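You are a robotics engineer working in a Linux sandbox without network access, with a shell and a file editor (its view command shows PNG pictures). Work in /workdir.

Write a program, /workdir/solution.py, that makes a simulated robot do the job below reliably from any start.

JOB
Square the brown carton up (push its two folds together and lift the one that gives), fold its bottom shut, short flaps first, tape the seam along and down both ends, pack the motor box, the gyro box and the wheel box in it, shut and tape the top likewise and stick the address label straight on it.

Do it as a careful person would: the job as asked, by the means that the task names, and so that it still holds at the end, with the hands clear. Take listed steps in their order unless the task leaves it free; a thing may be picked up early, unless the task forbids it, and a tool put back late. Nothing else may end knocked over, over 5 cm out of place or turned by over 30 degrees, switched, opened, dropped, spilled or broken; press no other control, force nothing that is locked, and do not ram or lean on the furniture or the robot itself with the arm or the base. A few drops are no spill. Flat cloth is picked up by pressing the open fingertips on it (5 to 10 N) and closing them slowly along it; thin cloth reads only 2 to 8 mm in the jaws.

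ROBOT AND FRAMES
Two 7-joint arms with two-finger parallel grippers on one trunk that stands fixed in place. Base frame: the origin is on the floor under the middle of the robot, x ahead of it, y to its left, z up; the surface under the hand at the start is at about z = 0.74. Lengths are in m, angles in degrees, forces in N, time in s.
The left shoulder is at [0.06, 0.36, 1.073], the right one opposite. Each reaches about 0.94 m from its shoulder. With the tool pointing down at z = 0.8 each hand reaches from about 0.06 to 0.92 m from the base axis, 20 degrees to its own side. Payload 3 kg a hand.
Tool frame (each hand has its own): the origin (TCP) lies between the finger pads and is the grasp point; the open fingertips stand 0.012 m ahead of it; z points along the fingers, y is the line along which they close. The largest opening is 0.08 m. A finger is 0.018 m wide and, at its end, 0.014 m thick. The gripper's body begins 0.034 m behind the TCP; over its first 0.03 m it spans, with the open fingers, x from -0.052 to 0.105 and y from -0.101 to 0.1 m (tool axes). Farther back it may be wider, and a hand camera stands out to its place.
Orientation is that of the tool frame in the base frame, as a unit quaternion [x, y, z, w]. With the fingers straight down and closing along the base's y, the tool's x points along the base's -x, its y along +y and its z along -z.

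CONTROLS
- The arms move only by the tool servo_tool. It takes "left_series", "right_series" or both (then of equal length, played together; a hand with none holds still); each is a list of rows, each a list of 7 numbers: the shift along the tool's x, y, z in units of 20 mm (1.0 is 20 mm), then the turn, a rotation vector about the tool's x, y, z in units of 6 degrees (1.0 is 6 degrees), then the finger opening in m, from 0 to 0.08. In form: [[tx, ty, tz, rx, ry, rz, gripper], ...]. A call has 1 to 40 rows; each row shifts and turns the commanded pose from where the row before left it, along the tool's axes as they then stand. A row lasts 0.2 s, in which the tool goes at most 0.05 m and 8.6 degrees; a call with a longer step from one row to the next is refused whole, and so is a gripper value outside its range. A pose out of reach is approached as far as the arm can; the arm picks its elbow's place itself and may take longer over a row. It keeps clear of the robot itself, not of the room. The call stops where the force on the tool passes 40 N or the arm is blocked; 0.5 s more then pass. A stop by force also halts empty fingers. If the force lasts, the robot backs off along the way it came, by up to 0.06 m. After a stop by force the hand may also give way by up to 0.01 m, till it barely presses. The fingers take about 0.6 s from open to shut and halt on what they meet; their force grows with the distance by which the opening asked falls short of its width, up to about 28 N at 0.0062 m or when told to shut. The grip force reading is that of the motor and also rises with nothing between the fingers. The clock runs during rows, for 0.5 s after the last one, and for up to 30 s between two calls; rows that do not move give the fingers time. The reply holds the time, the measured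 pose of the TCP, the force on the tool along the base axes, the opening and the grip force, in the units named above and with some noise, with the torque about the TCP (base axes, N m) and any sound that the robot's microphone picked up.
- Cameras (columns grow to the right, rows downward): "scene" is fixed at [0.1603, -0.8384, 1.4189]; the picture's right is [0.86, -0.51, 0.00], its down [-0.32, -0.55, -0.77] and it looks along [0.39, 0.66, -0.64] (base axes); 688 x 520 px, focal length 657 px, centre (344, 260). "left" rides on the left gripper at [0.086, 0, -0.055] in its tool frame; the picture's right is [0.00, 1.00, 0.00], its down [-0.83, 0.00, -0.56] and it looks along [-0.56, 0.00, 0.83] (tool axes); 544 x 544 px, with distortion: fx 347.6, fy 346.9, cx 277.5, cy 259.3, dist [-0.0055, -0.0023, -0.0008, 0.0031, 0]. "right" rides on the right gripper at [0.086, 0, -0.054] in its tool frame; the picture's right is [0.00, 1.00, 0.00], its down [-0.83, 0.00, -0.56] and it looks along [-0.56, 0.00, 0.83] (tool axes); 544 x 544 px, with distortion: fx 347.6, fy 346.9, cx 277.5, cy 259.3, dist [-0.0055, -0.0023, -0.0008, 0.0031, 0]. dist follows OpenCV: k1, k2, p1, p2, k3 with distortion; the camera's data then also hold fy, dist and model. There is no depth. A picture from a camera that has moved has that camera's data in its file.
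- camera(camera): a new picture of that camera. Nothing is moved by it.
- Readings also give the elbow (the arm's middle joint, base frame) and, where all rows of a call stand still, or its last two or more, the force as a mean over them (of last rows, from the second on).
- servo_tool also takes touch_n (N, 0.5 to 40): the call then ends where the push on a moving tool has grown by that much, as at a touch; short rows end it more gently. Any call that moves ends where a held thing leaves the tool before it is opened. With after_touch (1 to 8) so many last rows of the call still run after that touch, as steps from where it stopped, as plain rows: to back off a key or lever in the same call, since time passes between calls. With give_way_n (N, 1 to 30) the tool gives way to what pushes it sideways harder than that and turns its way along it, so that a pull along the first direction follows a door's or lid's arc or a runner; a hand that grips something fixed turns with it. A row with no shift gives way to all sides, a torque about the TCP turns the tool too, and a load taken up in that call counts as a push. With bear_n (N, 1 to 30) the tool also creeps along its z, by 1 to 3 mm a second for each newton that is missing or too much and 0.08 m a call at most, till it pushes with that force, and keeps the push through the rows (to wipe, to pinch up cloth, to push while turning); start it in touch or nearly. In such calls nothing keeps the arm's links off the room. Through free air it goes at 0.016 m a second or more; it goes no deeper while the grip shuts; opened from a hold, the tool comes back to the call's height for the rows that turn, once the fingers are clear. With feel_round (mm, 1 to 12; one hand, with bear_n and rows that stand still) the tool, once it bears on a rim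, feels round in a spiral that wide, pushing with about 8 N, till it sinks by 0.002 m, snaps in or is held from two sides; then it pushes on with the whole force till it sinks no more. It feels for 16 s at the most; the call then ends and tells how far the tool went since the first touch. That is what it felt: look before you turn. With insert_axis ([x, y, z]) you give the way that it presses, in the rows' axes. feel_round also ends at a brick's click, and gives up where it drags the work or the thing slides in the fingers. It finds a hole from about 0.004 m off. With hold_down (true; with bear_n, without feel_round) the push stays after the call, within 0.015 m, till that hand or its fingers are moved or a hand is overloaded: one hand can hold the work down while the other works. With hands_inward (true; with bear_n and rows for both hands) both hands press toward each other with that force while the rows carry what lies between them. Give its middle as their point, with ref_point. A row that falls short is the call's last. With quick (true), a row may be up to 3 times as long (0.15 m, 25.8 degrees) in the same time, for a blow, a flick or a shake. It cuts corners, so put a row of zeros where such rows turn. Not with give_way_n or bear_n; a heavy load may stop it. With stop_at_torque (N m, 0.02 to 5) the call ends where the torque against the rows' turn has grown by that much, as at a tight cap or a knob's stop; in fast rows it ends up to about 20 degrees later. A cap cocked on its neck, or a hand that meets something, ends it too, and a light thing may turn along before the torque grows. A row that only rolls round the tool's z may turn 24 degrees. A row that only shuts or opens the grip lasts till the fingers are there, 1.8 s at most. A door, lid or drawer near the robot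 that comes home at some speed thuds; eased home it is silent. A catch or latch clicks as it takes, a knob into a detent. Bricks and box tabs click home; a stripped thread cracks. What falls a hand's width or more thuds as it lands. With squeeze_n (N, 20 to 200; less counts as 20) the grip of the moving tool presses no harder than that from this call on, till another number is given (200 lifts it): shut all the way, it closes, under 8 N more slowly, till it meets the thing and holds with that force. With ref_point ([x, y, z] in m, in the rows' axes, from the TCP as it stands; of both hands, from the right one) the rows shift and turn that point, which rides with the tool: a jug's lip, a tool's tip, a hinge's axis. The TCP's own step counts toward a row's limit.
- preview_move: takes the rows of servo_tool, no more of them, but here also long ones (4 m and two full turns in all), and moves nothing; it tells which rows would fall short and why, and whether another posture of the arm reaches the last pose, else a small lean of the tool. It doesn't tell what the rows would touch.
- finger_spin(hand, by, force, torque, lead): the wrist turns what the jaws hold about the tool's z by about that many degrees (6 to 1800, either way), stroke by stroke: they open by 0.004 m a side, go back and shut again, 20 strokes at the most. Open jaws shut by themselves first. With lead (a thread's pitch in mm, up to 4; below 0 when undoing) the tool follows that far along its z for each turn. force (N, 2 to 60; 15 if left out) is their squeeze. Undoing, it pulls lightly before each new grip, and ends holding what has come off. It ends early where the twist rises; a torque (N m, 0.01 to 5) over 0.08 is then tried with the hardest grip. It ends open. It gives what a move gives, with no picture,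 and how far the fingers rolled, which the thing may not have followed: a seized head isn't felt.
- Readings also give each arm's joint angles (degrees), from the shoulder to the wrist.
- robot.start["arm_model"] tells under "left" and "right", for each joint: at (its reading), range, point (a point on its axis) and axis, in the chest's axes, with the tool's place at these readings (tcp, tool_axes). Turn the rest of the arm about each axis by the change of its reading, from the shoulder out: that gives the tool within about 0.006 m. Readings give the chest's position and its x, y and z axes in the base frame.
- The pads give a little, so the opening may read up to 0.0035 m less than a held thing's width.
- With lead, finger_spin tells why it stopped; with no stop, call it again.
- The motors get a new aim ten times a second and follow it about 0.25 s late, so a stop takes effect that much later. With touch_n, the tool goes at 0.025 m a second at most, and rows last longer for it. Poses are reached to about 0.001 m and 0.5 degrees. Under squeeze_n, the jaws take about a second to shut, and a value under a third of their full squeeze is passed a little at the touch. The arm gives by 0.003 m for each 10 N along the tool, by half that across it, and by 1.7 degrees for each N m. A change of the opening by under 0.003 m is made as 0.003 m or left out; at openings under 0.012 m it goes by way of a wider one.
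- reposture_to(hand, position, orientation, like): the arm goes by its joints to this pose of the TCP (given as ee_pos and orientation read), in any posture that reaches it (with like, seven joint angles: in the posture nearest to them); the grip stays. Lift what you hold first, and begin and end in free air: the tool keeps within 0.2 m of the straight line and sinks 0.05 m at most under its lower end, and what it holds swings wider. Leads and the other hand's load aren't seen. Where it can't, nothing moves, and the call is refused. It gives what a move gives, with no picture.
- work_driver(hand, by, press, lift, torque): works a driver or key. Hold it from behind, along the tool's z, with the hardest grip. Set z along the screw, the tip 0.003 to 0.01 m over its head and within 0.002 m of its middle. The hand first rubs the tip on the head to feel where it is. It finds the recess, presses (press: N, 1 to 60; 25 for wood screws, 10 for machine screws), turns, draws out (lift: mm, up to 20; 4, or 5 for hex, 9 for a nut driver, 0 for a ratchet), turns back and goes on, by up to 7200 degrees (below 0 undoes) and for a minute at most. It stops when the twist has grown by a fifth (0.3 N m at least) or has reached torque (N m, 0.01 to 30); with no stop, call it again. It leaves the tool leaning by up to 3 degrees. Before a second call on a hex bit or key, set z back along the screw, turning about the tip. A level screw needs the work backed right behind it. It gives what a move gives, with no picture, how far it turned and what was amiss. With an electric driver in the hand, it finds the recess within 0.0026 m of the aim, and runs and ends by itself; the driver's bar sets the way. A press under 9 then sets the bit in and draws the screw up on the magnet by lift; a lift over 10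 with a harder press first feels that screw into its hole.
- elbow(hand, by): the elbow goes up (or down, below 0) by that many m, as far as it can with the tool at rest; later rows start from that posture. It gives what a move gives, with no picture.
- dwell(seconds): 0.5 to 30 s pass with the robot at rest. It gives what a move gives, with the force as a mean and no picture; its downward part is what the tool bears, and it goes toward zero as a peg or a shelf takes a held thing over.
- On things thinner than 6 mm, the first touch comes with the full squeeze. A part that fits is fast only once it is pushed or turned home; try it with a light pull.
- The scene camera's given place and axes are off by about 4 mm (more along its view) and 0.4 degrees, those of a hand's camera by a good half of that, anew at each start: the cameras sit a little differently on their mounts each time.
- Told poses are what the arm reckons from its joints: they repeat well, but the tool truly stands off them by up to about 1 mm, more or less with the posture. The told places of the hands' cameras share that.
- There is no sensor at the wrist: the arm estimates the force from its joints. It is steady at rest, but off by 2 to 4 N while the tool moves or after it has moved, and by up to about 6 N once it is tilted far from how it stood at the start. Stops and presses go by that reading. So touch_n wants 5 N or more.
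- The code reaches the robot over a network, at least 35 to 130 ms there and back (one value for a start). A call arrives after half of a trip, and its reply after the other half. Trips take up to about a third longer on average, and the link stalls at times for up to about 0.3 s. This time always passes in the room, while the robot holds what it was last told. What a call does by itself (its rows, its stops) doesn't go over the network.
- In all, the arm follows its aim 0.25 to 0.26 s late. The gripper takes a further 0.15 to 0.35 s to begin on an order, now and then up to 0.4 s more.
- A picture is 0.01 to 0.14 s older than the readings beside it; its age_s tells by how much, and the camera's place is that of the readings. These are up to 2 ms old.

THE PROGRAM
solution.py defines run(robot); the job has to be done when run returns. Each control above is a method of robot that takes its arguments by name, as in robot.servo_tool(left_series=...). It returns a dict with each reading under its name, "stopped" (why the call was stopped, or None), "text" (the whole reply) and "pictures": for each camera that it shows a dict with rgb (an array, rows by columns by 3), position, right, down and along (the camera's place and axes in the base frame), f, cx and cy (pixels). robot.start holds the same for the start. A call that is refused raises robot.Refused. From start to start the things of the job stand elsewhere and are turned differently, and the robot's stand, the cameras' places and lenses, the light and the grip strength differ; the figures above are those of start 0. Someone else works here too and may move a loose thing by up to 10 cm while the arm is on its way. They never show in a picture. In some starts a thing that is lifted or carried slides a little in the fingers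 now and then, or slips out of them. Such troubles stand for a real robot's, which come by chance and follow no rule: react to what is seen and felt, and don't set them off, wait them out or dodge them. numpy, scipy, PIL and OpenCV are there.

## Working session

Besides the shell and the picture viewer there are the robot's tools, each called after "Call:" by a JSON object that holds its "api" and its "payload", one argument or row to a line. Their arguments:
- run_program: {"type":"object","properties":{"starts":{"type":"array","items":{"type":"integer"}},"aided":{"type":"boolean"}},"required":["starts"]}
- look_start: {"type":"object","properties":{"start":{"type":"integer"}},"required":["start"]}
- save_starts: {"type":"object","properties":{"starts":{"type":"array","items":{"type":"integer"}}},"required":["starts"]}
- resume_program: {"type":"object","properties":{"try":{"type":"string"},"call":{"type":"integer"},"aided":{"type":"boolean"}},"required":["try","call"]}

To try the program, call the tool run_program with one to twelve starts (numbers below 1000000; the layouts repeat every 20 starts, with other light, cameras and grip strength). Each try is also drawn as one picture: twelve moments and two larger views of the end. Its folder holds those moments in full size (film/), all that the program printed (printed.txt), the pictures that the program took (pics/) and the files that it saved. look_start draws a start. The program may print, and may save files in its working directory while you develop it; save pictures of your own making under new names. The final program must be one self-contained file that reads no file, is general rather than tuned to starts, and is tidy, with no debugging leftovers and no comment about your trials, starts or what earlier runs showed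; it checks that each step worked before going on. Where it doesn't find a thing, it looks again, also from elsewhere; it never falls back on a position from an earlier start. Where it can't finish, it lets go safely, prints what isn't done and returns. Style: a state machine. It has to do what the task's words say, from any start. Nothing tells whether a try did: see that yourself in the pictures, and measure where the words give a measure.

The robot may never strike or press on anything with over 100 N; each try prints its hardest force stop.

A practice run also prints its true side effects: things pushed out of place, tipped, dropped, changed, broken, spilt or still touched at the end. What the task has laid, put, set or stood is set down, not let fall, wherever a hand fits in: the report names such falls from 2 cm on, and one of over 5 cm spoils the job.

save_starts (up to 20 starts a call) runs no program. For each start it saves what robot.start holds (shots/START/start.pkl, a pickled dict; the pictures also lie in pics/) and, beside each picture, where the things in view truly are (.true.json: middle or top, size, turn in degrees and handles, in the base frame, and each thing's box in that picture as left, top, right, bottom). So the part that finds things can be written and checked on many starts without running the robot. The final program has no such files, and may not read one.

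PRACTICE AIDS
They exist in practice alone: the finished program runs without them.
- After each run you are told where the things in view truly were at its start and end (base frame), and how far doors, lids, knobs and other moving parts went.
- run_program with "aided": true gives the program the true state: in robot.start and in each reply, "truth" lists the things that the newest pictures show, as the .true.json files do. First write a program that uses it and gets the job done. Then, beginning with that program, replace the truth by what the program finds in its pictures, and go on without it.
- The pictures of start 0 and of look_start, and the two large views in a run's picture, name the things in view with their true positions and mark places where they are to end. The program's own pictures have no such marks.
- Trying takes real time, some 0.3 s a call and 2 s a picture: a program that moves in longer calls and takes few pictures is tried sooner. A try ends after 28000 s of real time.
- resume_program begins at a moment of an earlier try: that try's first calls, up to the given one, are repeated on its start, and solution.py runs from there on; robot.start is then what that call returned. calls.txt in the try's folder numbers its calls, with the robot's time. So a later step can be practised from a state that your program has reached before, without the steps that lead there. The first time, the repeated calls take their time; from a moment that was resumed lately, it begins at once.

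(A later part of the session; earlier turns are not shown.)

```bash
cd /workdir; cat src/e_room.py
```

```text
# ---------------------------------------------------------------- where there is room

def frame_points(low, high, step):
    """Points along the edges of a box."""
    lines = [np.linspace(a, b, math.ceil((b - a) / step) + 1) for a, b in zip(low, high)]
    points = np.stack(np.meshgrid(*lines), -1).reshape(-1, 3)
    return points[(np.isclose(points, low) | np.isclose(points, high)).sum(1) >= 2]


def hand_points(opening):
    return np.vstack([frame_points(low, high, max(0.016, 0.45 * np.subtract(high, low).min())) for low, high in hand_parts(opening)])


def swept(frame, beats, opening):
    """The outlines of the hands at all those beats."""
    return np.vstack([(frame @ pose)(hand_points(opening)) for beat in beats for pose in beat.values()])


def underside(*clouds):
    """The lowest of those points in each small square of the table."""
    points = np.vstack(clouds)
    points = points[np.argsort(points[:, 2])]
    return points[np.unique(np.round(points[:, :2] / 0.008), axis=0, return_index=True)[1]]


def footprint(half_x, half_y):
    """Points on the table, closely along a rectangle's rim and more sparsely within."""
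    inner = np.meshgrid(span(-half_x, half_x, 0.025), span(-half_y, half_y, 0.025), [TABLE])
    return np.vstack([frame_points((-half_x, -half_y, TABLE), (half_x, half_y, TABLE), 0.01),
                      np.stack(inner, -1).reshape(-1, 3)])


def grid(xs, ys):
    """Shifts on the table, a centimetre apart, within those two ranges."""
    return np.stack(np.meshgrid(*(np.arange(low, high + 0.005, 0.01) for low, high in (xs, ys)), [0]), -1).reshape(-1, 3)


def level(pose):
    return place(*pose.p[:2], 0, pose.yaw)


def between(stops):
    """Poses close together on the way through those stops."""
    return [a.blend(b, share) for a, b in zip(stops, stops[1:])
            for share in span(0, 1, 1 / max(np.linalg.norm(b.p - a.p) / 0.012, a.angle_to(b) / 4, 1))]


class Block(NamedTuple):
    """An upright prism on the table: a rectangle about the pose, widened by a radius."""
    pose: Pose
    half: tuple
    top: float
    radius: float = 0.0

    def clearance(self, points, shifts=ORIGIN[None]):
        """How near those points come, for each of the shifts."""
        points = points[points[:, 2] < TABLE + self.top + ENOUGH]
        offsets = (points[:, :2] - self.pose.p[:2]) @ self.pose.R[:2, :2]
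        x, y = (np.abs(offsets[:, i] + shifts[:, :2] @ self.pose.R[:2, i:i + 1]) - self.half[i] for i in (0, 1))
        aside = np.hypot(np.maximum(x, 0), np.maximum(y, 0)) + np.minimum(np.maximum(x, y), 0) - self.radius
        above = points[:, 2] - TABLE - self.top
        distance = np.hypot(np.maximum(aside, 0), np.maximum(above, 0)) + np.minimum(np.maximum(aside, above), 0)
        return distance.min(1, initial=ENOUGH)


class Plan(NamedTuple):
    way: list
    points: np.ndarray  # all that moves there, in the base frame
    score: float


ENOUGH, SCANT = 0.02, 0.006  # clearances: more than the one is no better, less than the other is a risk
SHIFT_COST = 0.009  # the clearance that it is worth to leave a box where it lies


def worth(clearance):
    return clearance + 3 * np.minimum(clearance - SCANT, 0)


class Room:
    """What stands on the table, as last seen, and the choice of places for the work."""

    def __init__(self, front, left, leaflet, gun, feeder, boxes):
        self.front, self.left, self.leaflet = front, left, leaflet
        self.gun, self.feeder, self.boxes = gun, feeder, boxes
        self.right = gun.p[1] - 0.07

    def box_blocks(self, but=None):
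        return [Block(box, BOXES[name][:2] / 2, BOXES[name][2]) for name, box in self.boxes.items() if name != but]

    def clearance(self, points, shifts=ORIGIN[None], also=()):
        """How near those points come to anything but the boxes, for each of the shifts."""
        gun = self.gun
        blocks = [Block(self.feeder, (0.059, 0.06), 0.077), Block(self.feeder @ place(-0.06, 0, 0), (0.023, 0.03), 0.079),
                  Block(gun @ place(*ROLL), (0, 0), 0.058, ROLL_RADIUS), Block(gun @ place(-0.035, 0, 0), (0.066, 0.012), 0.043),
                  Block(gun @ place(0.11, -0.02, 0), (0.097, 0.026), 0.058),
                  Block(place(0.6, self.right - 0.5, 0), (0.5, 0.5), 0.06), *also]
        facing = self.leaflet.R @ vec(-cos(LEAFLET_LEAN), 0, sin(LEAFLET_LEAN))
        ahead = ((points[points[:, 2] < LEAFLET_TOP + ENOUGH] - self.leaflet.p) @ facing).min(initial=1) + shifts @ facing
        return np.min([ahead] + [block.clearance(points, shifts) for block in blocks], 0)

    def on_table(self, points, shifts):
        """How far those points stay from the table's edges, for each of the shifts."""
        return np.minimum(points[:, 0].min() + shifts[:, 0] - self.front, self.left - points[:, 1].max() - shifts[:, 1])

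    def judge(self, points, shifts, least, tidying):
        """The worth of the clearance; while tidying, a box in the way counts as the cost of shifting it."""
        least, cost = np.minimum(least, self.clearance(points, shifts)), 0
        for block in self.box_blocks():
            clear = block.clearance(points, shifts)
            shifted = tidying & (clear < SCANT)
            least, cost = np.where(shifted, least, np.minimum(least, clear)), cost + SHIFT_COST * shifted
        return worth(least) - cost

    def places(self, body, feet, shifts, yaws, dislike, tidying, count=1):
        """The best places for a body that stands on those feet."""
        found = []
        for yaw in yaws:
            turn = twist(Z, yaw)
            score = self.judge(turn(body), shifts, self.on_table(turn(feet), shifts), tidying) - dislike(shifts, yaw)
            found += [(score[i], turn.shifted(shifts[i])) for i in np.argsort(-score)[:max(1, count // 4)]]
        found.sort(key=lambda entry: -entry[0])
        return [Plan([pose], pose(body), score) for score, pose in found[:count]]

    def place_to_square(self, flat, tidying=False):
        """The way of the flat carton to where both hands can get at its folds."""
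        flat, sheet = level(flat), footprint(FLAT_LENGTH, FLAT_WIDTH)
        body = underside(sheet, swept(place(0, 0, TABLE), [at_both_folds()], 0.04))
        feet = np.vstack([footprint(FLAT_LENGTH - 0.01, 0.05), footprint(FLAT_LENGTH + 0.025, 0.03)])

        def dislike(shifts, yaw):
            x, y = shifts.T[:2]
            cramped = np.maximum(0.44 + 0.002 * max(-95 - yaw, 0) - x, 0) + np.maximum(x - 0.6, 0) + np.maximum(np.abs(y + 0.21) - 0.11, 0)
            effort = np.linalg.norm(shifts - flat.p, axis=1) + 0.002 * abs(wrap(yaw - flat.yaw))
            return 0.04 * effort + 0.3 * cramped + 4e-5 * max(abs(yaw - TIP_YAW) - 7, 0)

        here, = self.places(body, feet, flat.p[None], [flat.yaw], dislike, tidying)
        plans = [Plan([], here.points, here.score + 0.002)] if -124 < flat.yaw < -36 else []
        lies_free = self.judge(flat(sheet), ORIGIN[None], SCANT, False)[0]
        for plan in self.places(body, feet, grid((0.42, 0.6), (-0.32, -0.1)), range(-122, -36, 5), dislike, tidying, 40):
            goal = plan.way[0]
            for way in ([goal], [Pose(goal.p, flat.R), goal], [Pose(flat.p, goal.R), goal]):
                trail = np.vstack([pose(sheet) for pose in between([flat, *way])])
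                squeeze = self.judge(trail, ORIGIN[None], SCANT, False)[0] - lies_free
                plans.append(Plan(way, underside(plan.points, trail), plan.score + min(squeeze, 0) / 2 - 1e-4 * len(way)))
        return max(plans, key=lambda plan: plan.score)

    def place_to_tip(self, tube, tidying=False):
        """Where the tube is taken from the sides: as it lies, if that will do."""
        tube, sheet = level(tube), footprint(0.1, FLAT_WIDTH)
        body = underside(sheet, swept(place(0, 0, ON_SIDE), [tube_clamp(0), tube_clamp(0.018)], CLAMP_OPENING))
        dislike = lambda shifts, yaw: awkward_tip(shifts, yaw) + 0.02 * np.linalg.norm(shifts - tube.p, axis=1)
        best, = self.places(body, sheet * vec(1, 0.5, 1), grid((0.45, 0.58), (-0.3, -0.06)), (-98, TIP_YAW, -86), dislike, tidying)
        here, = self.places(body, sheet * vec(1, 0.5, 1), tube.p[None], [tube.yaw], dislike, tidying)
        return here if here.score > best.score - 0.008 else best

    def place_to_stand(self, tidying=False):
        """Where the tube is stood on its top flaps and can be turned round."""
        body = underside(footprint(0.11, 0.08), circle(0.125) + TABLE * Z,
                         swept(place(0, 0, ON_FLAPS) @ twist(X, -90), [tube_clamp(0), tube_clamp(0.018)], CLAMP_OPENING))
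        dislike = lambda shifts, yaw: awkward_tip(shifts, yaw) + 0.02 * np.linalg.norm(shifts - WORK_MIDDLE, axis=1)
        return self.places(body, circle(0.115), grid((0.45, 0.58), (-0.31, -0.06)), (-98, TIP_YAW, -86), dislike, tidying)[0]

    def bench(self, end, tidying=False):
        """Where the carton stands while that end is shut and taped."""
        carton = place(0, 0, ON_FLAPS if end == "bottom" else ON_BOTTOM)
        gun = np.vstack([ROLL + circle(ROLL_RADIUS) + side * 0.029 * Z for side in (-1, 1)] + [ROLLER + circle(0.012)])
        gun = np.vstack([gun, GUN_GRIP(hand_points(0.022))])
        clouds = [footprint(0.1, 0.072), (carton @ gun_at(LENGTH + 0.028, LID - TAIL, FAR_LEAN))(gun)]
        if end == "bottom":
            clouds += [circle(0.125) + TABLE * Z,
                       swept(carton @ twist(Y, 180), [side_clamp(-45, 0), side_clamp(-45, 0.02)], 0.06)]
        else:
            clouds += [swept(carton, [side_clamp(30, 0), side_clamp(30, 0.02), on_long_flaps(-75), in_long_flaps(-85)], 0.06)]
        hand_work = [Block(self.gun, (0.04, 0.102), 0.0)]
        if end == "top":
            hand_work.append(Block(self.feeder @ place(-0.155, -0.015, 0), (0.095, 0.045), 0.0))

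        def dislike(shifts, yaw):
            x, y = (shifts - WORK_MIDDLE).T[:2]
            spare = yaw - handy_yaw(shifts)
            askew = 0.0008 * np.maximum(np.abs(spare) - 2, 0) + 0.004 * np.maximum(-spare - (3 if end == "bottom" else 8), 0)
            near_end, handle_end = (np.hypot(*(shifts - turned(Z, yaw) @ (back * X) - SHOULDER[RIGHT]).T[:2]) for back in (LENGTH, 0.34))
            cramped = (np.maximum(0.35 - near_end, 0) + 0.3 * np.maximum(-0.045 - x, 0)
                       + (1 if end == "bottom" else 0.2) * np.maximum(0.163 - handle_end, 0))
            arms_crossed = np.maximum(0.67 * x - 0.77 * y + 0.0036 * yaw - 0.175, 0)
            in_the_way = sum(ENOUGH - block.clearance(twist(Z, yaw)(clouds[0]), shifts) for block in hand_work)
            return askew + cramped + arms_crossed + in_the_way + 0.03 * np.hypot(x, y)

        return self.places(underside(*clouds), footprint(0.11, 0.08), grid((0.45, 0.58), (-0.31, -0.05)), range(-6, 28, 3), dislike, tidying)[0]

    def grasps(self, name, box, carton, shifts=ORIGIN[None]):
        """Both ways round to take that box, each with the hand's clearance for each of the shifts."""
        size, found = BOXES[name], []
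        for frame in (box, box @ twist(Z, 180)):
            hand = place(*frame.p[:2], TABLE + size[2] / 2, frame.yaw) @ box_grip(size)
            clear = self.clearance(underside(hand(hand_points(size[1] + GRASP_SLACK))), shifts,
                                   self.box_blocks(name) + [open_carton(carton)])
            found.append((hand, clear - strain(LEFT, hand.shifted(shifts.mean(0)))))
        return found

    def grasp(self, name, carton):
        hand, clear = max(self.grasps(name, self.boxes[name], carton), key=lambda grasp: grasp[1][0])
        return hand, clear[0]

    def box_in_the_way(self, flat):
        """A box that would hinder the work or cannot be taken where it lies, and how to shift it."""
        square = self.place_to_square(flat, True)
        later = [self.place_to_tip([flat, *square.way][-1] @ TUBE_ON_FLAT, True), self.place_to_stand(True),
                 self.bench("bottom", True), self.bench("top", True)]
        needed, carton = np.vstack([plan.points for plan in later]), later[-1].way[0]
        sheet = level(flat)(footprint(FLAT_LENGTH, FLAT_WIDTH))
        for name, block in zip(self.boxes, self.box_blocks()):
            if (min(block.clearance(needed)[0], self.grasp(name, carton)[1] + 0.002) < SCANT
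                    or block.clearance(square.points)[0] < min(SCANT, block.clearance(sheet)[0] - 0.002)):
                shift = self.shift_of(name, carton, underside(needed, square.points), Block(flat, (FLAT_LENGTH, FLAT_WIDTH), 0.011))
                if shift:
                    return name, *shift
        return None

    def box_hemmed_in(self, name, carton):
        """How to shift that box, if it cannot be taken where it lies."""
        if self.grasp(name, carton)[1] < SCANT / 2:
            return self.shift_of(name, carton, level(carton)(footprint(0.1, 0.072)), open_carton(carton))
        return None

    def shift_of(self, name, carton, keep_clear, obstacle):
        """The way to slide a box to where it is out of the way and can be taken, with the touch and opening for it."""
        size, box = BOXES[name], level(self.boxes[name])
        body, blocks = footprint(*size[:2] / 2), self.box_blocks(name) + [obstacle]
        touches = [(touch, opening, underside(touch(hand_points(opening)))) for touch, opening in box_touches(size)]
        shifts = grid((box.p[0] - 0.16, box.p[0] + 0.16), (box.p[1] - 0.08, box.p[1] + 0.16))
        goals = []
        for by in range(-90, 91, 15):
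            turn = twist(Z, box.yaw + by)
            least = np.min([self.clearance(turn(body), shifts, blocks), self.on_table(turn(body), shifts),
                            Block(turn, size[:2] / 2, size[2]).clearance(keep_clear, -shifts),
                            np.maximum(*(clear for _, clear in self.grasps(name, turn, carton, shifts)))], 0)
            score = worth(least) - 0.06 * np.linalg.norm(shifts - box.p, axis=1) - 5e-5 * abs(by)
            goals += [(score[i], turn.shifted(shifts[i])) for i in np.argsort(-score)[:6]]
        options = []
        lies_free = min(self.clearance(box(body), also=blocks)[0], SCANT)
        for score, goal in goals:
            way = [box, *between([box, goal])]
            trail = self.clearance(np.vstack([pose(body) for pose in way]), also=blocks)[0] - lies_free
            for touch, opening, hand in touches:
                clear = self.clearance(np.vstack([pose(hand) for pose in way[::3] + way[-1:]]), also=blocks)[0]
                if clear > SCANT / 2:
                    clear -= max(strain(LEFT, pose @ touch) for pose in (box, goal))
                    options.append((score + 3 * min(trail, 0) + worth(min(clear, 0.01)) + 0.04 * opening - 0.01 * touch.R[2, 2], [box, goal], touch, opening))
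        return max(options, key=lambda option: option[0], default=())[1:]


WORK_MIDDLE = vec(0.52, -0.17, 0)
TIP_YAW = -92
TUBE_ON_FLAT = place(-0.03, 0, ON_SIDE - TABLE)


def handy_yaw(points):
    """The yaw of a seam there from which on the right arm has room for the gun at its near end."""
    x, y = (points - WORK_MIDDLE).T[:2]
    return 16 - 115 * x + 55 * y - 180 * y ** 2


def awkward_tip(shifts, yaw):
    """How much the wrists are cramped when they tip the tube there."""
    x, y = shifts.T[:2]
    outside = np.maximum(0.47 - x, 0) + np.maximum(x - 0.58, 0) + np.maximum(np.abs(y + 0.17) - 0.12, 0)
    return 0.4 * outside + 0.0015 * np.maximum(np.abs(yaw - TIP_YAW - 35 * (y + 0.19)) - 6, 0)


def strain(hand, pose):
    """A cost, as a loss of clearance, for a wrist far from the middle of its range."""
    angle = abs(wrist_angle(hand, pose)[0] - WRIST_MIDDLE)
    return 1e-5 * angle + 0.002 * max(angle - 135, 0)


def open_carton(carton):
    return Block(carton, (0.102, 0.128), 0.16)
```

```bash
cd /workdir; head -c 16000 src/f_job.py
```

```text
# ---------------------------------------------------------------- the job

def station(x, z, lean, lever=0.0):
    return vec(x, z, lean, lever)


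class Roller:
    """Leads the tape gun's roller over the carton and learns from its touch where it truly is.

    A station tells where the roller is, how the gun leans, and by what angle the hand is turned on beyond that.
    That levers the handle in the jaws, which is the only way to press hard enough on an end wall.
    """

    def __init__(self, arms, carton, grip, start):
        self.arms, self.carton, self.grip, self.station = arms, carton, grip, station(*start)
        self.skew = np.clip(handy_yaw(carton.p) - carton.yaw, 0, 12)
        self.slid = 0.0  # how much farther the gun sticks out of the hand than it should
        self.gap = arms.gap(RIGHT)
        self.lever = np.interp(arms.reading[RIGHT + "_finger_force"], (20, 29), (17, 6))

    def go(self, *stops):
        stops = [station(*stop) for stop in stops]
        way = [self.carton @ gun_at(x, z, lean, self.skew) @ self.grip.shifted(-self.slid * X) @ twist(Z, lever)
               for x, z, lean, lever in close_stations(self.station, *stops)]
        self.station = stops[-1]
        self.arms.persist({RIGHT: way + way[-1:]}, tries=2)

    def give(self):
        """How far the roller stays behind its aim, in the carton's axes."""
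        roller = self.grip.inverse()(ROLLER)
        return (self.arms.pose(RIGHT)(roller) - self.arms.aim[RIGHT](roller)) @ self.carton.R

    def bear(self, give):
        """Presses the roller on the lid till the arm and the jaws together give by that much."""
        for _ in range(7):
            levered = (self.arms.gap(RIGHT) - self.gap) / FINGER_WIDTH
            excess = self.give()[2] + levered * abs((gun_at(*self.station[:3]) @ self.grip).p[0] - self.station[0]) - give
            if abs(excess) < 0.001:
                return
            self.slid += np.clip(excess, -0.0055, 0.012) / cos(self.station[2])
            self.go(self.station + station(-0.0015, 0, 0))
        raise Trouble("the roller did not find the lid")

    def roll_on_wall(self, x, start, stop, lean):
        """Rolls from start to stop on an end wall, ever harder till the tape is heard to unwind."""
        for _ in range(3):
            self.go((x, start, lean, np.sign(x) * (self.lever - 4)))
            self.arms.heard = ""
            self.go((x, stop, lean, np.sign(x) * self.lever))
            if "rip" in self.arms.heard:
                return
            self.lever += 4
        raise Trouble("the tape did not stick")

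    def climb(self, goal):
        """Leads the roller over the far edge to that x: upward while it is held back, else onward."""
        for _ in range(14):
            if self.give()[0] > 0.003:
                self.slid += 0.003
                self.go(self.station)
            elif self.station[0] > goal:
                self.go(self.station - station(0.004, 0, 0))
            else:
                return
        raise Trouble("the roller did not get over the edge")

    def cut(self):
        """Tips the gun forward till its blade is heard to part the tape."""
        x, z, lean, lever = self.station
        self.arms.heard = ""
        for by in range(8, 29, 4):
            self.go((x, z - 0.0004 * (by + 2), lean + by, lever - by / 8))
            if "snap" in self.arms.heard:
                return
        raise Trouble("the tape was not cut")

    def leave(self):
        """Takes the gun off the carton, up and to the right."""
        x, z, lean, _ = self.station
        clear = x + math.copysign(0.022, x) * (z < LID)
        self.go((clear, z, lean), (clear, LID + 0.05, 0.6 * lean), (np.clip(x, -LENGTH, LENGTH), LID + 0.08, 0))
        self.arms.shift([RIGHT], vec(-x, -0.15, 0))


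STEPS = ("square the carton up", "fold the bottom shut", "tape the bottom", *(f"pack the {name}" for name in BOXES),
         "fold the top shut", "tape the top", "stick the label on")
PACKING = {"motor box": (-1, 0.005), "gyro box": (-1, 0.0225), "wheel box": (1, 0.0)}  # the end and the hand's height
MOST_TROUBLES = 4  # in one state at one stage of the job


class Job:
    """The state machine. A state looks, checks the step before it, does its own and returns the next state.

    After trouble the job goes on with self.fallback, which is the same state unless that has named another.
    """

    def __init__(self, robot):
        self.arms = Arms(robot)
        self.mount_errors = dict.fromkeys(HANDS, ORIGIN)
        self.whites = dict.fromkeys(HANDS)
        self.room = self.flat = self.tube = self.carton = self.flaps = self.bench = self.fallback = None
        self.end = "bottom"
        self.done = set()
        self.visits, self.troubles = Counter(), Counter()
        self.visit = 0

    def run(self):
        state = self.survey
        while state:
            state = self.step(state)
        self.let_go()
        undone = [step for step in STEPS if step not in self.done]
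        print("Not done: " + ", ".join(undone) + "." if undone else "The job is done.")

    def step(self, state):
        stage = state.__name__, self.end, sum(step.startswith("pack") for step in self.done)
        self.visits[stage] += 1
        self.visit, self.fallback = self.visits[stage], state
        try:
            return state()
        except Trouble as trouble:
            print(f"{state.__name__}: {trouble}")
            self.troubles[stage] += 1
            return self.fallback if self.troubles[stage] < MOST_TROUBLES else None

    def let_go(self):
        """Sets down what a hand still holds and takes the hands away."""
        arms = self.arms
        with suppress(Trouble):
            for hand in filter(arms.holds, HANDS):
                arms.shift([hand], (TABLE + 0.012 - arms.aim[hand].p[2]) * Z, touch_n=6)
                arms.grip(hand, min(arms.gap(hand) + 0.02, 0.08))
        with suppress(Trouble):
            arms.park()

    # -- looking

    def picture(self, hand):
        arms = self.arms
        arms.dwell(0.5)
        view = View(arms.robot.camera(camera=hand)["pictures"][hand], arms.pose(hand), arms.gap(hand), self.whites[hand])
        self.whites[hand] = view.white
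        return view.correct(self.mount_errors[hand])

    def look(self, viewpoints):
        self.arms.travel({hand: within_reach(hand, pose) for hand, pose in viewpoints.items()}, opening=0.08)
        return [self.picture(hand) for hand in viewpoints]

    def seek(self, viewpoints, finder):
        """What the finder sees from the first of a few viewpoints that shows it."""
        for attempt in range(2):
            with suppress(Unseen):
                return finder(self.look(viewpoints(attempt)))
        return finder(self.look(viewpoints(2)))

    def see(self, hand, shape, last_seen):
        return self.seek(lambda attempt: {hand: above(last_seen(shape.mark), attempt)},
                         lambda views: find_near(views, shape, last_seen))

    def see_flat(self):
        self.flat = self.seek(lambda attempt: {RIGHT: above(self.flat.p + 0.03 * X, attempt)}, find_flat)
        return self.flat

    def see_tube(self):
        guess = self.tube
        self.tube, shear = self.seek(lambda attempt: around(guess, attempt), lambda views: find_tube(views, guess))
        expect(abs(shear) < 12, "the carton is not square")
        return self.tube

    def see_carton(self):
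        for _ in range(2):
            guess = self.carton
            self.carton, self.flaps = self.seek(lambda attempt: around(guess, attempt),
                                                lambda views: find_carton(views, guess, self.flaps))
            if apart(guess, self.carton) < 0.04:
                break
        return self.carton

    def check(self, condition, trouble, fallback):
        if not condition:
            self.fallback = fallback
            raise Trouble(trouble)

    # -- moving

    def work(self, frame, beats, **options):
        return self.arms.move(at(frame, beats), **options)

    def reach(self, frame, beat, **options):
        self.arms.travel({hand: frame @ pose for hand, pose in beat.items()}, **options)

    def carry(self, frames, beat, **options):
        """Moves a frame through those poses while the hands keep their places in it."""
        self.arms.move({hand: [frame @ pose for frame in frames] for hand, pose in beat.items()}, **options)

    def check_clamp(self):
        expect(self.arms.squeeze() > 0.002, "the carton is not between the hands", Lost)

    def slide(self, hand, way, touch):
        """From just above, presses the fingertips on a thing and draws it along; touch is the hand's pose in its frame."""
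        self.carry([way[0].shifted(0.003 * Z)], {hand: touch}, step=0.012)
        self.carry([way[0].shifted(-0.004 * Z)], {hand: touch}, step=0.003)
        self.arms.persist({hand: [frame.shifted(-0.004 * Z) @ touch for frame in between(way)]}, step=0.009)
        self.arms.shift([hand], 0.04 * Z, step=0.015)

    def shift_box(self, name, way, touch, opening):
        self.arms.travel({LEFT: (way[0] @ touch).shifted(0.05 * Z)}, opening=opening)
        find_again([self.picture(LEFT)], box_shape(name), self.room.boxes[name])
        self.slide(LEFT, way, touch)
        self.room.boxes[name] = self.see(LEFT, box_shape(name), way[-1])

    # -- states: making ready

    def survey(self):
        aside = (0, 0.05, -0.05)[(self.visit - 1) % 3]
        views = []
        for x, elevation in ((0.45, 84), (0.66, 78)):
            views += self.look({hand: viewpoint(vec(x, y + aside, TABLE), 180, elevation, 0.5)
                                for hand, y in ((LEFT, 0.06), (RIGHT, -0.34))})
        for hand, own in zip(HANDS, (views[0::2], views[1::2])):
            error = find_mount_error(own)
            self.mount_errors[hand] = self.mount_errors[hand] + error
            for view in own:
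                view.correct(error)
        front, left = find_table(views)
        self.flat = find_flat(views)
        self.room = Room(front, left, find_leaflet(views, front), find(views, GUN, WORK_X, (-0.7, -0.2)),
                         find(views, FEEDER, WORK_X, (-0.25, 0.35)),
                         {name: find(views, box_shape(name), WORK_X, (-0.3, 0.35)) for name in BOXES})
        self.arms.park()
        return self.make_room

    def make_room(self):
        self.fallback = self.survey
        shift = self.visit <= 6 and self.room.box_in_the_way(self.flat)
        if not shift:
            self.arms.park([LEFT])
            return self.place_flat
        self.shift_box(*shift)
        return self.make_room

    def place_flat(self):
        self.fallback = self.survey
        flat = self.see_flat()
        way = [level(flat), *self.room.place_to_square(flat).way]
        if apart(flat, way[-1]) < 0.004 and flat.angle_to(way[-1]) < 2 or self.visit > 6:
            return self.square_up
        touch = Pose(vec(0, 0, TABLE + 0.023), turned(Z, -way[0].blend(way[-1], 0.5).yaw) @ DOWN)
        self.arms.travel({RIGHT: (way[0] @ touch).shifted(0.05 * Z)}, opening=0.08)
        find_again([self.picture(RIGHT)], FLAT, flat, 0.025)
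        last = way[-1].p - way[-2].p
        beyond = place(*(way[-1].p + last * 0.003 / max(np.linalg.norm(last), 0.003)),
                       way[-1].yaw + np.clip(wrap(way[-1].yaw - way[0].yaw), -3, 3))
        self.slide(RIGHT, way + [beyond], touch)
        self.flat = way[-1].shifted(TABLE * Z)
        return self.place_flat

    # -- states: squaring the carton and standing it up

    def square_up(self):
        arms, flat = self.arms, self.flat
        self.fallback = self.survey
        self.reach(flat.shifted(0.05 * Z), at_both_folds(), opening=0.04)
        find_again([self.picture(hand) for hand in HANDS], FLAT, flat)
        self.work(flat.shifted(0.008 * Z), [at_both_folds()], step=0.02)
        self.work(flat, [at_both_folds()], step=0.003)
        self.work(flat, [{LEFT: backstop(-0.007)}], step=0.0015, touch_n=6)
        floor = (flat.inverse() @ arms.aim[LEFT]).p[2] - backstop().p[2] + 0.0003
        self.work(flat, [{LEFT: backstop(floor), RIGHT: at_fold(0.138, 0.0082)}], step=0.004)
        self.tube, self.fallback = flat @ TUBE_ON_FLAT, self.place_tube
        for stretch in ((2, 48, 2), (48, 58, 1), (58, 68, 1), (68, 98, 2)):
            beats = [{LEFT: backstop(floor + rise), RIGHT: at_fold(x, z)} for x, z, rise in map(opening_arc, span(*stretch))]
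            arms.persist(at(flat, beats), tries=4)
        away = [beats[-1][LEFT].shifted(by) for by in (-0.02 * X, -0.03 * X + 0.08 * Z, -0.03 * X + 0.125 * Z)]
        self.work(flat, [{LEFT: pose} for pose in (*away, on_top_wall(95, floor + 0.02))], step=0.03)
        self.work(flat, [{LEFT: on_top_wall(95, floor)}], step=0.004)
        self.work(flat, [{RIGHT: beats[-1][RIGHT].shifted(by)} for by in (0.004 * X + 0.008 * Z, 0.04 * X + 0.06 * Z)], step=0.008)
        self.work(flat, [{LEFT: on_top_wall(angle, floor)} for angle in span(95, 133, 2)])
        arms.dwell(10)
        self.work(flat, [{LEFT: on_top_wall(angle, floor + 0.008 * ramp(angle, 125, 95))} for angle in span(133, 95, 4)])
        arms.shift([LEFT], 0.05 * Z, step=0.01)
        return self.place_tube

    def place_tube(self):
        self.fallback = self.turn_to_bench if self.carton else self.survey
        tube = self.see_tube()
        self.done.add("square the carton up")
        self.fallback = self.place_tube
        goal = self.room.place_to_tip(tube).way[0].shifted(ON_SIDE * Z)
        if apart(tube, goal) < 0.004 and tube.angle_to(goal) < 2 or self.visit > 2:
            return self.stand_up
        self.arms.park()
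        self.reach(tube, tube_hold(0.025, 0.06), opening=HOLD_OPENING)
        with self.arms.undone_on_trouble():
            self.work(tube, [tube_hold(0.015)], step=0.02)
            self.work(tube, [tube_hold(-0.004)], step=0.004)
            self.check_clamp()
            self.carry(between([tube, tube.shifted(0.09 * Z), goal.shifted(0.09 * Z)]), tube_hold(-0.004))
            self.check_clamp()
            self.work(goal, [tube_hold(-0.004, 0.012)], step=0.012)
            self.work(goal, [tube_hold(-0.004)], step=0.004)
        self.tube = goal
        self.work(goal, [tube_hold(0.015)], step=0.006)
        self.work(goal, [tube_hold(0.025, 0.06)])
        return self.place_tube

    def stand_up(self):
        tube, goal = self.tube, self.room.place_to_stand().way[0].shifted(ON_FLAPS * Z)
        lifted, stood = tube.shifted(0.12 * Z), goal @ twist(X, -90)
        self.carton, self.flaps, self.fallback = goal @ twist(Z, 180), dict.fromkeys(FLAPS, 0), self.place_tube
        self.arms.park()
        self.reach(tube.shifted(0.1 * Z), tube_clamp(0.03), opening=CLAMP_OPENING)
        with self.arms.undone_on_trouble():
            self.work(tube, [tube_clamp(0.018)], step=0.025)
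            self.work(tube, [tube_clamp(-0.004)], step=0.004)
            self.work(lifted, [tube_clamp(-0.004)], step=0.012)
            self.check_clamp()
            self.carry([lifted.blend(goal.shifted(0.08 * Z), share) @ twist(X, -90 * share) for share in span(0, 1, 1 / 18)],
                       tube_clamp(-0.004))
            self.check_clamp()
            self.work(stood.shifted(0.015 * Z), [tube_clamp(-0.004)], step=0.015)
            self.work(stood, [tube_clamp(-0.004)], step=0.005)
        self.fallback = self.turn_to_bench
        self.work(stood, [tube_clamp(0.018)], step=0.006)
        self.work(stood.shifted(0.15 * Z), [tube_clamp(0.05)])
        self.arms.park()
        return self.turn_to_bench

    def turn_to_bench(self):
        arms, carton = self.arms, self.see_carton()
        bench = self.bench = self.bench or self.room.bench("bottom").way[0].shifted(ON_FLAPS * Z)
        if apart(carton, bench) < 0.012 and carton.angle_to(bench) < 5 or self.visit > 4:
            return self.fold_short_flaps
        arms.travel({LEFT: PARK[LEFT], RIGHT: carton @ flap_pinch(0.06)}, ope
```

```bash
cd /workdir; tail -c +16001 src/f_job.py
```

```text
ning=0.04)
        with arms.undone_on_trouble():
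            self.work(carton, [{RIGHT: flap_pinch()}], step=0.02)
            arms.grip(RIGHT, 0)
            self.carry([carton, *between([carton, bench])], {RIGHT: flap_pinch(0.012)})
            self.work(bench, [{RIGHT: flap_pinch()}], step=0.004)
        self.carton = bench
        arms.grip(RIGHT, 0.025)
        self.work(bench, [{RIGHT: flap_pinch(0.07)}])
        return self.turn_to_bench

    # -- states: shutting an end

    def folded(self, *flaps):
        return all(self.flaps[flap] > 25 for flap in flaps)

    def fold_short_flaps(self):
        arms = self.arms
        carton = self.see_carton() if self.end == "top" or self.visit > 1 else self.carton
        way = [(0.03, 0.042), (0.03, -0.007)]
        if self.end == "bottom":
            way += [(0.026, -0.022), (0.02, -0.03), (0.014, -0.034)]
        arms.park()
        arms.reposture(RIGHT, within_reach(RIGHT, carton @ on_short_flaps(-0.018, 0.19)[RIGHT]), ELBOW_OUT)
        self.reach(carton, on_short_flaps(-0.018, 0.1), opening=SHORT_OPENING, height=0)
        with arms.undone_on_trouble():
            self.work(carton, [on_short_flaps(-0.016, 0.042)], step=0.02)
            self.work(carton, [on_short_flaps(*stop) for stop in way], step=0.005)
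        arms.dwell(6)
        self.work(carton, [on_short_flaps(*stop) for stop in way[::-1]], step=0.008)
        self.work(carton, [on_short_flaps(0.03, 0.055), on_short_flaps(-0.01, 0.1)])
        arms.travel({LEFT: PARK[LEFT]}, height=0)
        self.flaps.update(far=60, near=60)
        return self.fold_long_flaps

    def fold_long_flaps(self):
        arms, carton = self.arms, self.see_carton()
        self.check(self.folded("far", "near"), "a short flap stayed up", self.fold_short_flaps)
        first = max(min(self.flaps["left"], self.flaps["right"], 0) - 14, -85)
        over, beside = on_long_flaps(first, 0.08, 0.018), on_long_flaps(first, 0, 0.018 * ramp(first, -40, -70))
        sweep = [on_long_flaps(angle) for angle in span(first - 1, 55, 5)]
        arms.park()
        if self.end == "bottom":
            self.reach(carton, over, opening=0.06)
            self.work(carton, [beside], step=0.02)
            self.work(carton, sweep)
        else:
            self.reach(carton, {LEFT: on_both_short_flaps(0.09), RIGHT: over[RIGHT]}, opening=0.08)
            self.work(carton, [{LEFT: on_both_short_flaps(-0.004), RIGHT: beside[RIGHT]}], step=0.008)
            self.work(carton, [{RIGHT: beat[RIGHT]} for beat in sweep])
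            self.work(carton, [{LEFT: pose} for pose in (on_both_short_flaps(0.08).shifted(0.07 * Y), over[LEFT], beside[LEFT])], step=0.015)
            self.work(carton, [{LEFT: beat[LEFT]} for beat in sweep])
        self.flaps.update(left=50, right=50)
        self.work(carton, [on_long_flaps(angle) for angle in span(55, 92, 5)])
        arms.dwell(4)
        self.work(carton, [on_long_flaps(angle) for angle in span(92, 30, 10)] + [on_long_flaps(25, 0.08)])
        return self.hold_shut

    # -- states: taping an end

    def hold_shut(self):
        """Holds the long flaps down with the left hand, and looks where that has left the carton."""
        self.flaps.update(left=50, right=50)
        arms, carton = self.arms, self.see_carton()
        self.check(self.folded("left", "right"), "a long flap stayed up", self.fold_long_flaps)
        arms.park()
        self.reach(carton, {LEFT: across_seam(0.08), RIGHT: across_far_end(0.08)}, opening=0.06)
        self.work(carton, [{RIGHT: across_far_end(-0.004)}], step=0.007)
        self.work(carton, [{LEFT: across_seam(-0.012)}], step=0.007)
        view, = self.look({RIGHT: from_the_right(carton)})
        for part in hand_parts(arms.gap(LEFT)):
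            view.hide(arms.pose(LEFT)(corners(*part)))
        seen, flaps = find_carton([view], carton, dict.fromkeys(FLAPS, 90))
        self.carton = seen if apart(carton, seen) > 0.009 or carton.angle_to(seen) > 4 else carton.blend(seen, 0.3)
        expect(min(flaps.values()) > 70, "the flaps are not held shut")
        self.done.add(f"fold the {self.end} shut")
        return self.take_gun

    def take_gun(self):
        arms, room = self.arms, self.room
        room.gun = self.see(RIGHT, GUN, room.gun)
        arms.travel({RIGHT: (room.gun @ GUN_GRIP).shifted(0.07 * Z)}, opening=0.05)
        room.gun = find_again([self.picture(RIGHT)], GUN, room.gun)
        with arms.undone_on_trouble():
            arms.move({RIGHT: [room.gun @ GUN_GRIP]}, step=0.01)
            arms.grip(RIGHT, 0)
            expect(0.017 < arms.gap(RIGHT) < 0.027, "the tape gun was missed")
            arms.move({RIGHT: gun_raised(room.gun, GUN_GRIP)}, step=0.02)
        return self.tape

    def tape(self):
        arms, carton = self.arms, self.carton
        self.fallback = self.put_gun_back
        start = (LENGTH + BOARD + 0.03, LID + 0.06, 10)
        arms.travel({RIGHT: (carton @ gun_at(0.08, LID + 0.07, 0) @ GUN_GRIP).shifted(-0.18 * carton.R[:, 1])}, height=1.1)
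        arms.move({RIGHT: [carton @ gun_at(*start) @ GUN_GRIP]}, step=0.03)
        grip = find_gun_grip(self.picture(RIGHT))
        expect(grip.angle_to(GUN_GRIP) < 12, "the tape gun has tipped in the fingers")
        roller = Roller(arms, carton, grip, start)
        try:
            self.roll_tape_on(roller)
        finally:
            roller.leave()
        return self.put_gun_back

    def roll_tape_on(self, roller):
        """Up the far end, along the seam and down the near end, while the left hand holds the carton."""
        carton, end, top = self.carton, LENGTH + BOARD, LID
        roller.go((end + 0.028, top - TAIL, FAR_LEAN))
        roller.roll_on_wall(end + ROLLER_RADIUS, top - TAIL, top - 0.026, FAR_LEAN)
        roller.go((end + ROLLER_RADIUS, top - 0.003, 10, roller.lever + 2))
        roller.slid += CREEP * roller.lever
        roller.go((end + ROLLER_RADIUS, top, 12, 3), (end + 0.007, top + 0.013, 15))
        roller.climb(end - 0.009)
        roller.go((end - 0.013, top + 0.0065, 15))
        roller.bear(0.0042)
        roller.go((end - 0.075, top + 0.0065, 15))
        self.work(carton, [{LEFT: across_seam(0.05)}], step=0.015)
        way = [across_seam(0.05).shifted(0.1 * Y), beside_seam(0.04).shifted(0.04 * Y), beside_seam(0.01)]
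        self.work(carton, [{LEFT: pose} for pose in way], opening=0.08)
        self.work(carton, [{LEFT: beside_seam(-0.009)}], step=0.005)
        roller.go((-0.03, top + 0.007, -10), (-end + 0.025, top + 0.0055, -38), (-end + 0.012, top + 0.0055, -46))
        roller.bear(0.0046)
        roller.go((-end + 0.002, top + 0.0055, -50), (-end - 0.007, top + 0.009, -55), (-end - 0.017, top + 0.004, -55),
                  (-end - 0.015, top - 0.006, -55), (-end - 0.006, top - 0.01, -55, -1))
        roller.roll_on_wall(-end - 0.008, top - 0.018, top - TAIL + 0.004, -55)
        roller.cut()

    def put_gun_back(self):
        arms, gun = self.arms, self.room.gun
        if arms.holds(RIGHT):
            arms.travel({RIGHT: gun_raised(gun, GUN_GRIP)[-1]}, height=1.1)
            grip = find_gun_grip(self.picture(RIGHT)) if self.visit < 3 else GUN_GRIP
            arms.move({RIGHT: gun_raised(gun, grip.shifted(-0.008 * X))[::-1]}, step=0.012)
            arms.grip(RIGHT, 0.05)
            arms.shift([RIGHT], 0.08 * Z)
        arms.park()
        self.flaps = dict.fromkeys(FLAPS, 90)
        return self.check_tape

    def check_tape(self):
        carton = self.see_carton()
        taped = any(is_taped(self.look(facing_ends(carton, attempt)), carton) for attempt in range(3))
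        self.check(taped and min(self.flaps.values()) > 70, "the tape does not hold the seam from end to end", self.hold_shut)
        self.done.add(f"tape the {self.end}")
        return self.turn_over if self.end == "bottom" else self.take_label

    # -- states: packing

    def turn_over(self):
        arms = self.arms
        carton = self.see_carton() if self.visit > 1 else self.carton
        upright, goal = carton @ twist(Y, 180), self.room.bench("top").way[0].shifted(ON_BOTTOM * Z)
        lifted, high = carton.shifted(0.1 * Z), place(0.53, -0.17, 0.985, 10)
        arms.park()
        arms.reposture(LEFT, upright.shifted(0.17 * Z) @ side_clamp(-25, 0.05)[LEFT], WRIST_ACROSS)
        self.reach(upright.shifted(0.07 * Z), side_clamp(-30, 0.04), opening=0.06, height=0)
        with arms.undone_on_trouble():
            self.work(upright, [side_clamp(-45, 0.02)], step=0.02)
            self.work(upright, [side_clamp(-45, -0.006)], step=0.004)
            self.carry([pose @ twist(Y, 180) for pose in (lifted, high)], side_clamp(-45, -0.006), step=0.015)
            self.check_clamp()
            self.work(high @ twist(Y, 180), [side_clamp(lean, -0.006) for lean in span(-45, -1, 5)])
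            self.carry([high @ twist(Y, angle) for angle in span(-180, 0, 6)], side_clamp(-1, -0.006))
            self.work(high, [side_clamp(lean, -0.006) for lean in span(0, 30, 5)])
            self.check_clamp()
            self.carry([goal.shifted(rise * Z) for rise in (0.13, 0.02)], side_clamp(30, -0.006), step=0.015)
            self.work(goal, [side_clamp(30, -0.006)], step=0.004)
        self.carton, self.flaps, self.end, self.fallback = goal, dict.fromkeys(FLAPS, 0), "top", self.splay
        self.work(goal, [side_clamp(30, 0.02)], step=0.006)
        self.work(goal.shifted(0.16 * Z), [side_clamp(30, 0.06)])
        arms.park()
        return self.splay

    def splay(self):
        """Bends the long top flaps outward, so that a hand fits between them."""
        arms, carton = self.arms, self.see_carton()
        arms.park()
        self.reach(carton, in_long_flaps(16, 0.05), opening=0.06)
        with arms.undone_on_trouble():
            self.work(carton, [in_long_flaps(16)], step=0.01)
            self.work(carton, [in_long_flaps(angle) for angle in span(16, -85, 6)])
        arms.dwell(5)
        self.flaps.update(left=-47, right=-47)
        self.work(carton, [in_long_flaps(angle) for angle in span(-85, -15, 10)] + [in_long_flaps(-15, 0.07)])
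        return self.pack

    def pack(self):
        arms, room, carton = self.arms, self.room, self.see_carton()
        self.check(max(self.flaps["left"], self.flaps["right"]) < -25, "a long flap did not stay open", self.splay)
        name = next(iter(room.boxes))
        size, shape, (end, height) = BOXES[name], box_shape(name), PACKING[name]
        arms.park()
        room.boxes[name] = self.see(LEFT, shape, room.boxes[name])
        shift = self.visit <= 3 and room.box_hemmed_in(name, carton)
        if shift:
            self.shift_box(name, *shift)
        arms.travel({LEFT: room.grasp(name, carton)[0].shifted(0.06 * Z)}, opening=size[1] + GRASP_SLACK)
        room.boxes[name] = find_again([self.picture(LEFT)], shape, room.boxes[name])
        hand, clear = room.grasp(name, carton)
        body = (hand.inverse() @ room.boxes[name])(corners(-size / 2, size / 2))
        with arms.undone_on_trouble():
            arms.move({LEFT: [hand.shifted(0.03 * Z), hand]}, step=0.012)
            arms.grip(LEFT, 0, squeeze_n=BOX_SQUEEZE)
            expect(abs(arms.gap(LEFT) - size[1] + 0.002) < 0.005, f"the {name} was missed")
            if clear < SCANT / 2:
                carton, _ = find_carton(self.look({RIGHT: from_the_right(carton)}), carton, self.flaps)
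                arms.park([RIGHT])
            arms.travel({LEFT: carton @ in_carton(end, 0.17)}, height=1.0)
            slipped = find_slip(self.picture(LEFT), name, body, [X, Z])(body)
            slid, sunk = (slipped - body)[:, 0].mean(), slipped[:, 2].max() - body[:, 2].max()
            expect(abs(slid) < 0.016 and sunk < 0.02, f"the {name} has slid in the fingers")
            spot = carton @ place(end * np.clip(slid, -0.008, 0.008), 0, 0)
            self.work(spot, [{LEFT: in_carton(end, 0.06)}], step=0.02)
            self.work(spot, [{LEFT: in_carton(end, height + max(sunk - 0.005, 0))}], step=0.005)
        arms.grip(LEFT, size[1] + 0.006)
        self.work(spot, [{LEFT: in_carton(end, 0.16)}], step=0.02)
        box = (carton @ in_carton(end, height + 0.004))(body)
        expect(self.picture(LEFT).shows(name, box), f"the {name} is not in the carton")
        del room.boxes[name]
        self.done.add(f"pack the {name}")
        return self.pack if room.boxes else self.fold_short_flaps

    # -- states: the label

    def take_label(self):
        arms, room = self.arms, self.room
        arms.park()
        room.feeder = self.see(LEFT, FEEDER, room.feeder)
        arms.travel({LEFT: room.feeder @ LABEL_ON_FEEDER @ on_label(-0.075, 0.05, 38)}, opening=0.06)
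        find_again([self.picture(LEFT)], FEEDER, room.feeder)
        label = room.feeder @ LABEL_ON_FEEDER
        with arms.undone_on_trouble():
            self.work(label, [{LEFT: on_label(-0.065, 0.018, 38)}], step=0.015)
            self.work(label, [{LEFT: on_label(-0.031, 0.018, 38)}], step=0.006)
        arms.grip(LEFT, 0)
        self.work(label, [{LEFT: on_label(-0.028, 0.045, 38)}, {LEFT: on_label(-0.02, 0.09, 38)}], step=0.006)
        expect(not self.picture(LEFT).shows("white", label(LABEL / 2 + 0.015 * X)), "the label stayed on the feeder")
        return self.stick_label

    def stick_label(self):
        """Lays the label's free end on the lid."""
        spot = self.carton @ LABEL_ON_CARTON
        self.reach(spot, {LEFT: on_label(-0.011, 0.09, 42)}, height=1.0)
        way = ((-0.011, 0.063, 42), (-0.021, 0.05, 45), (-0.028, 0.035, 49), (-0.0314, 0.021, 52))
        self.work(spot, [{LEFT: on_label(*stop)} for stop in way], step=0.004)
        return self.release_label

    def release_label(self):
        """Holds the label's free end down with the right hand while the left lets go."""
        arms, spot = self.arms, self.carton @ LABEL_ON_CARTON
        arms.travel({RIGHT: spot @ label_press(0.06, 0.05, 35)}, opening=0.02, height=1.0)
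        self.work(spot, [{RIGHT: label_press(0.03, 0.012, 35)}], step=0.01)
        self.work(spot, [{RIGHT: label_press(0.03, -0.004, 35)}], step=0.004)
        arms.grip(LEFT, 0.008)
        self.fallback = self.press_label
        self.work(spot, [{LEFT: on_label(-0.045, 0.024, 52)}, {LEFT: on_label(-0.07, 0.03, 52)}], step=0.004)
        self.work(spot, [{LEFT: on_label(-0.085, 0.05, 52).shifted(0.05 * Y)}, {LEFT: on_label(-0.085, 0.1, 52).shifted(0.17 * Y)}], step=0.02)
        self.work(spot, [{RIGHT: label_press(0.03, 0.03, 35)}], step=0.01)
        return self.press_label

    def press_label(self):
        spot = self.carton @ LABEL_ON_CARTON
        self.arms.park([LEFT])
        self.reach(spot, {RIGHT: label_press(0.033, 0.03)}, opening=0.02, height=0)
        for x in (0.033, 0.011, -0.011, -0.033):
            self.work(spot, [{RIGHT: label_press(x, z)} for z in (0.012, -0.0035, -0.0035, 0.012)], step=0.004)
        self.arms.park()
        return self.check_label

    def check_label(self):
        spot = self.see_carton() @ LABEL_ON_CARTON
        self.arms.park([LEFT])
        self.fallback = self.take_label
        label = self.seek(lambda attempt: {RIGHT: above(spot.p, attempt)},
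                          lambda views: fit_shape(views, STUCK_LABEL, [spot.p], spot.yaw + span(-90, 90, 6)))
        self.check(abs(wrap(label.yaw - spot.yaw, 180)) < 8, "the label is crooked", None)
        self.done.add("stick the label on")
        return None


def run(robot):
    Job(robot).run()
```

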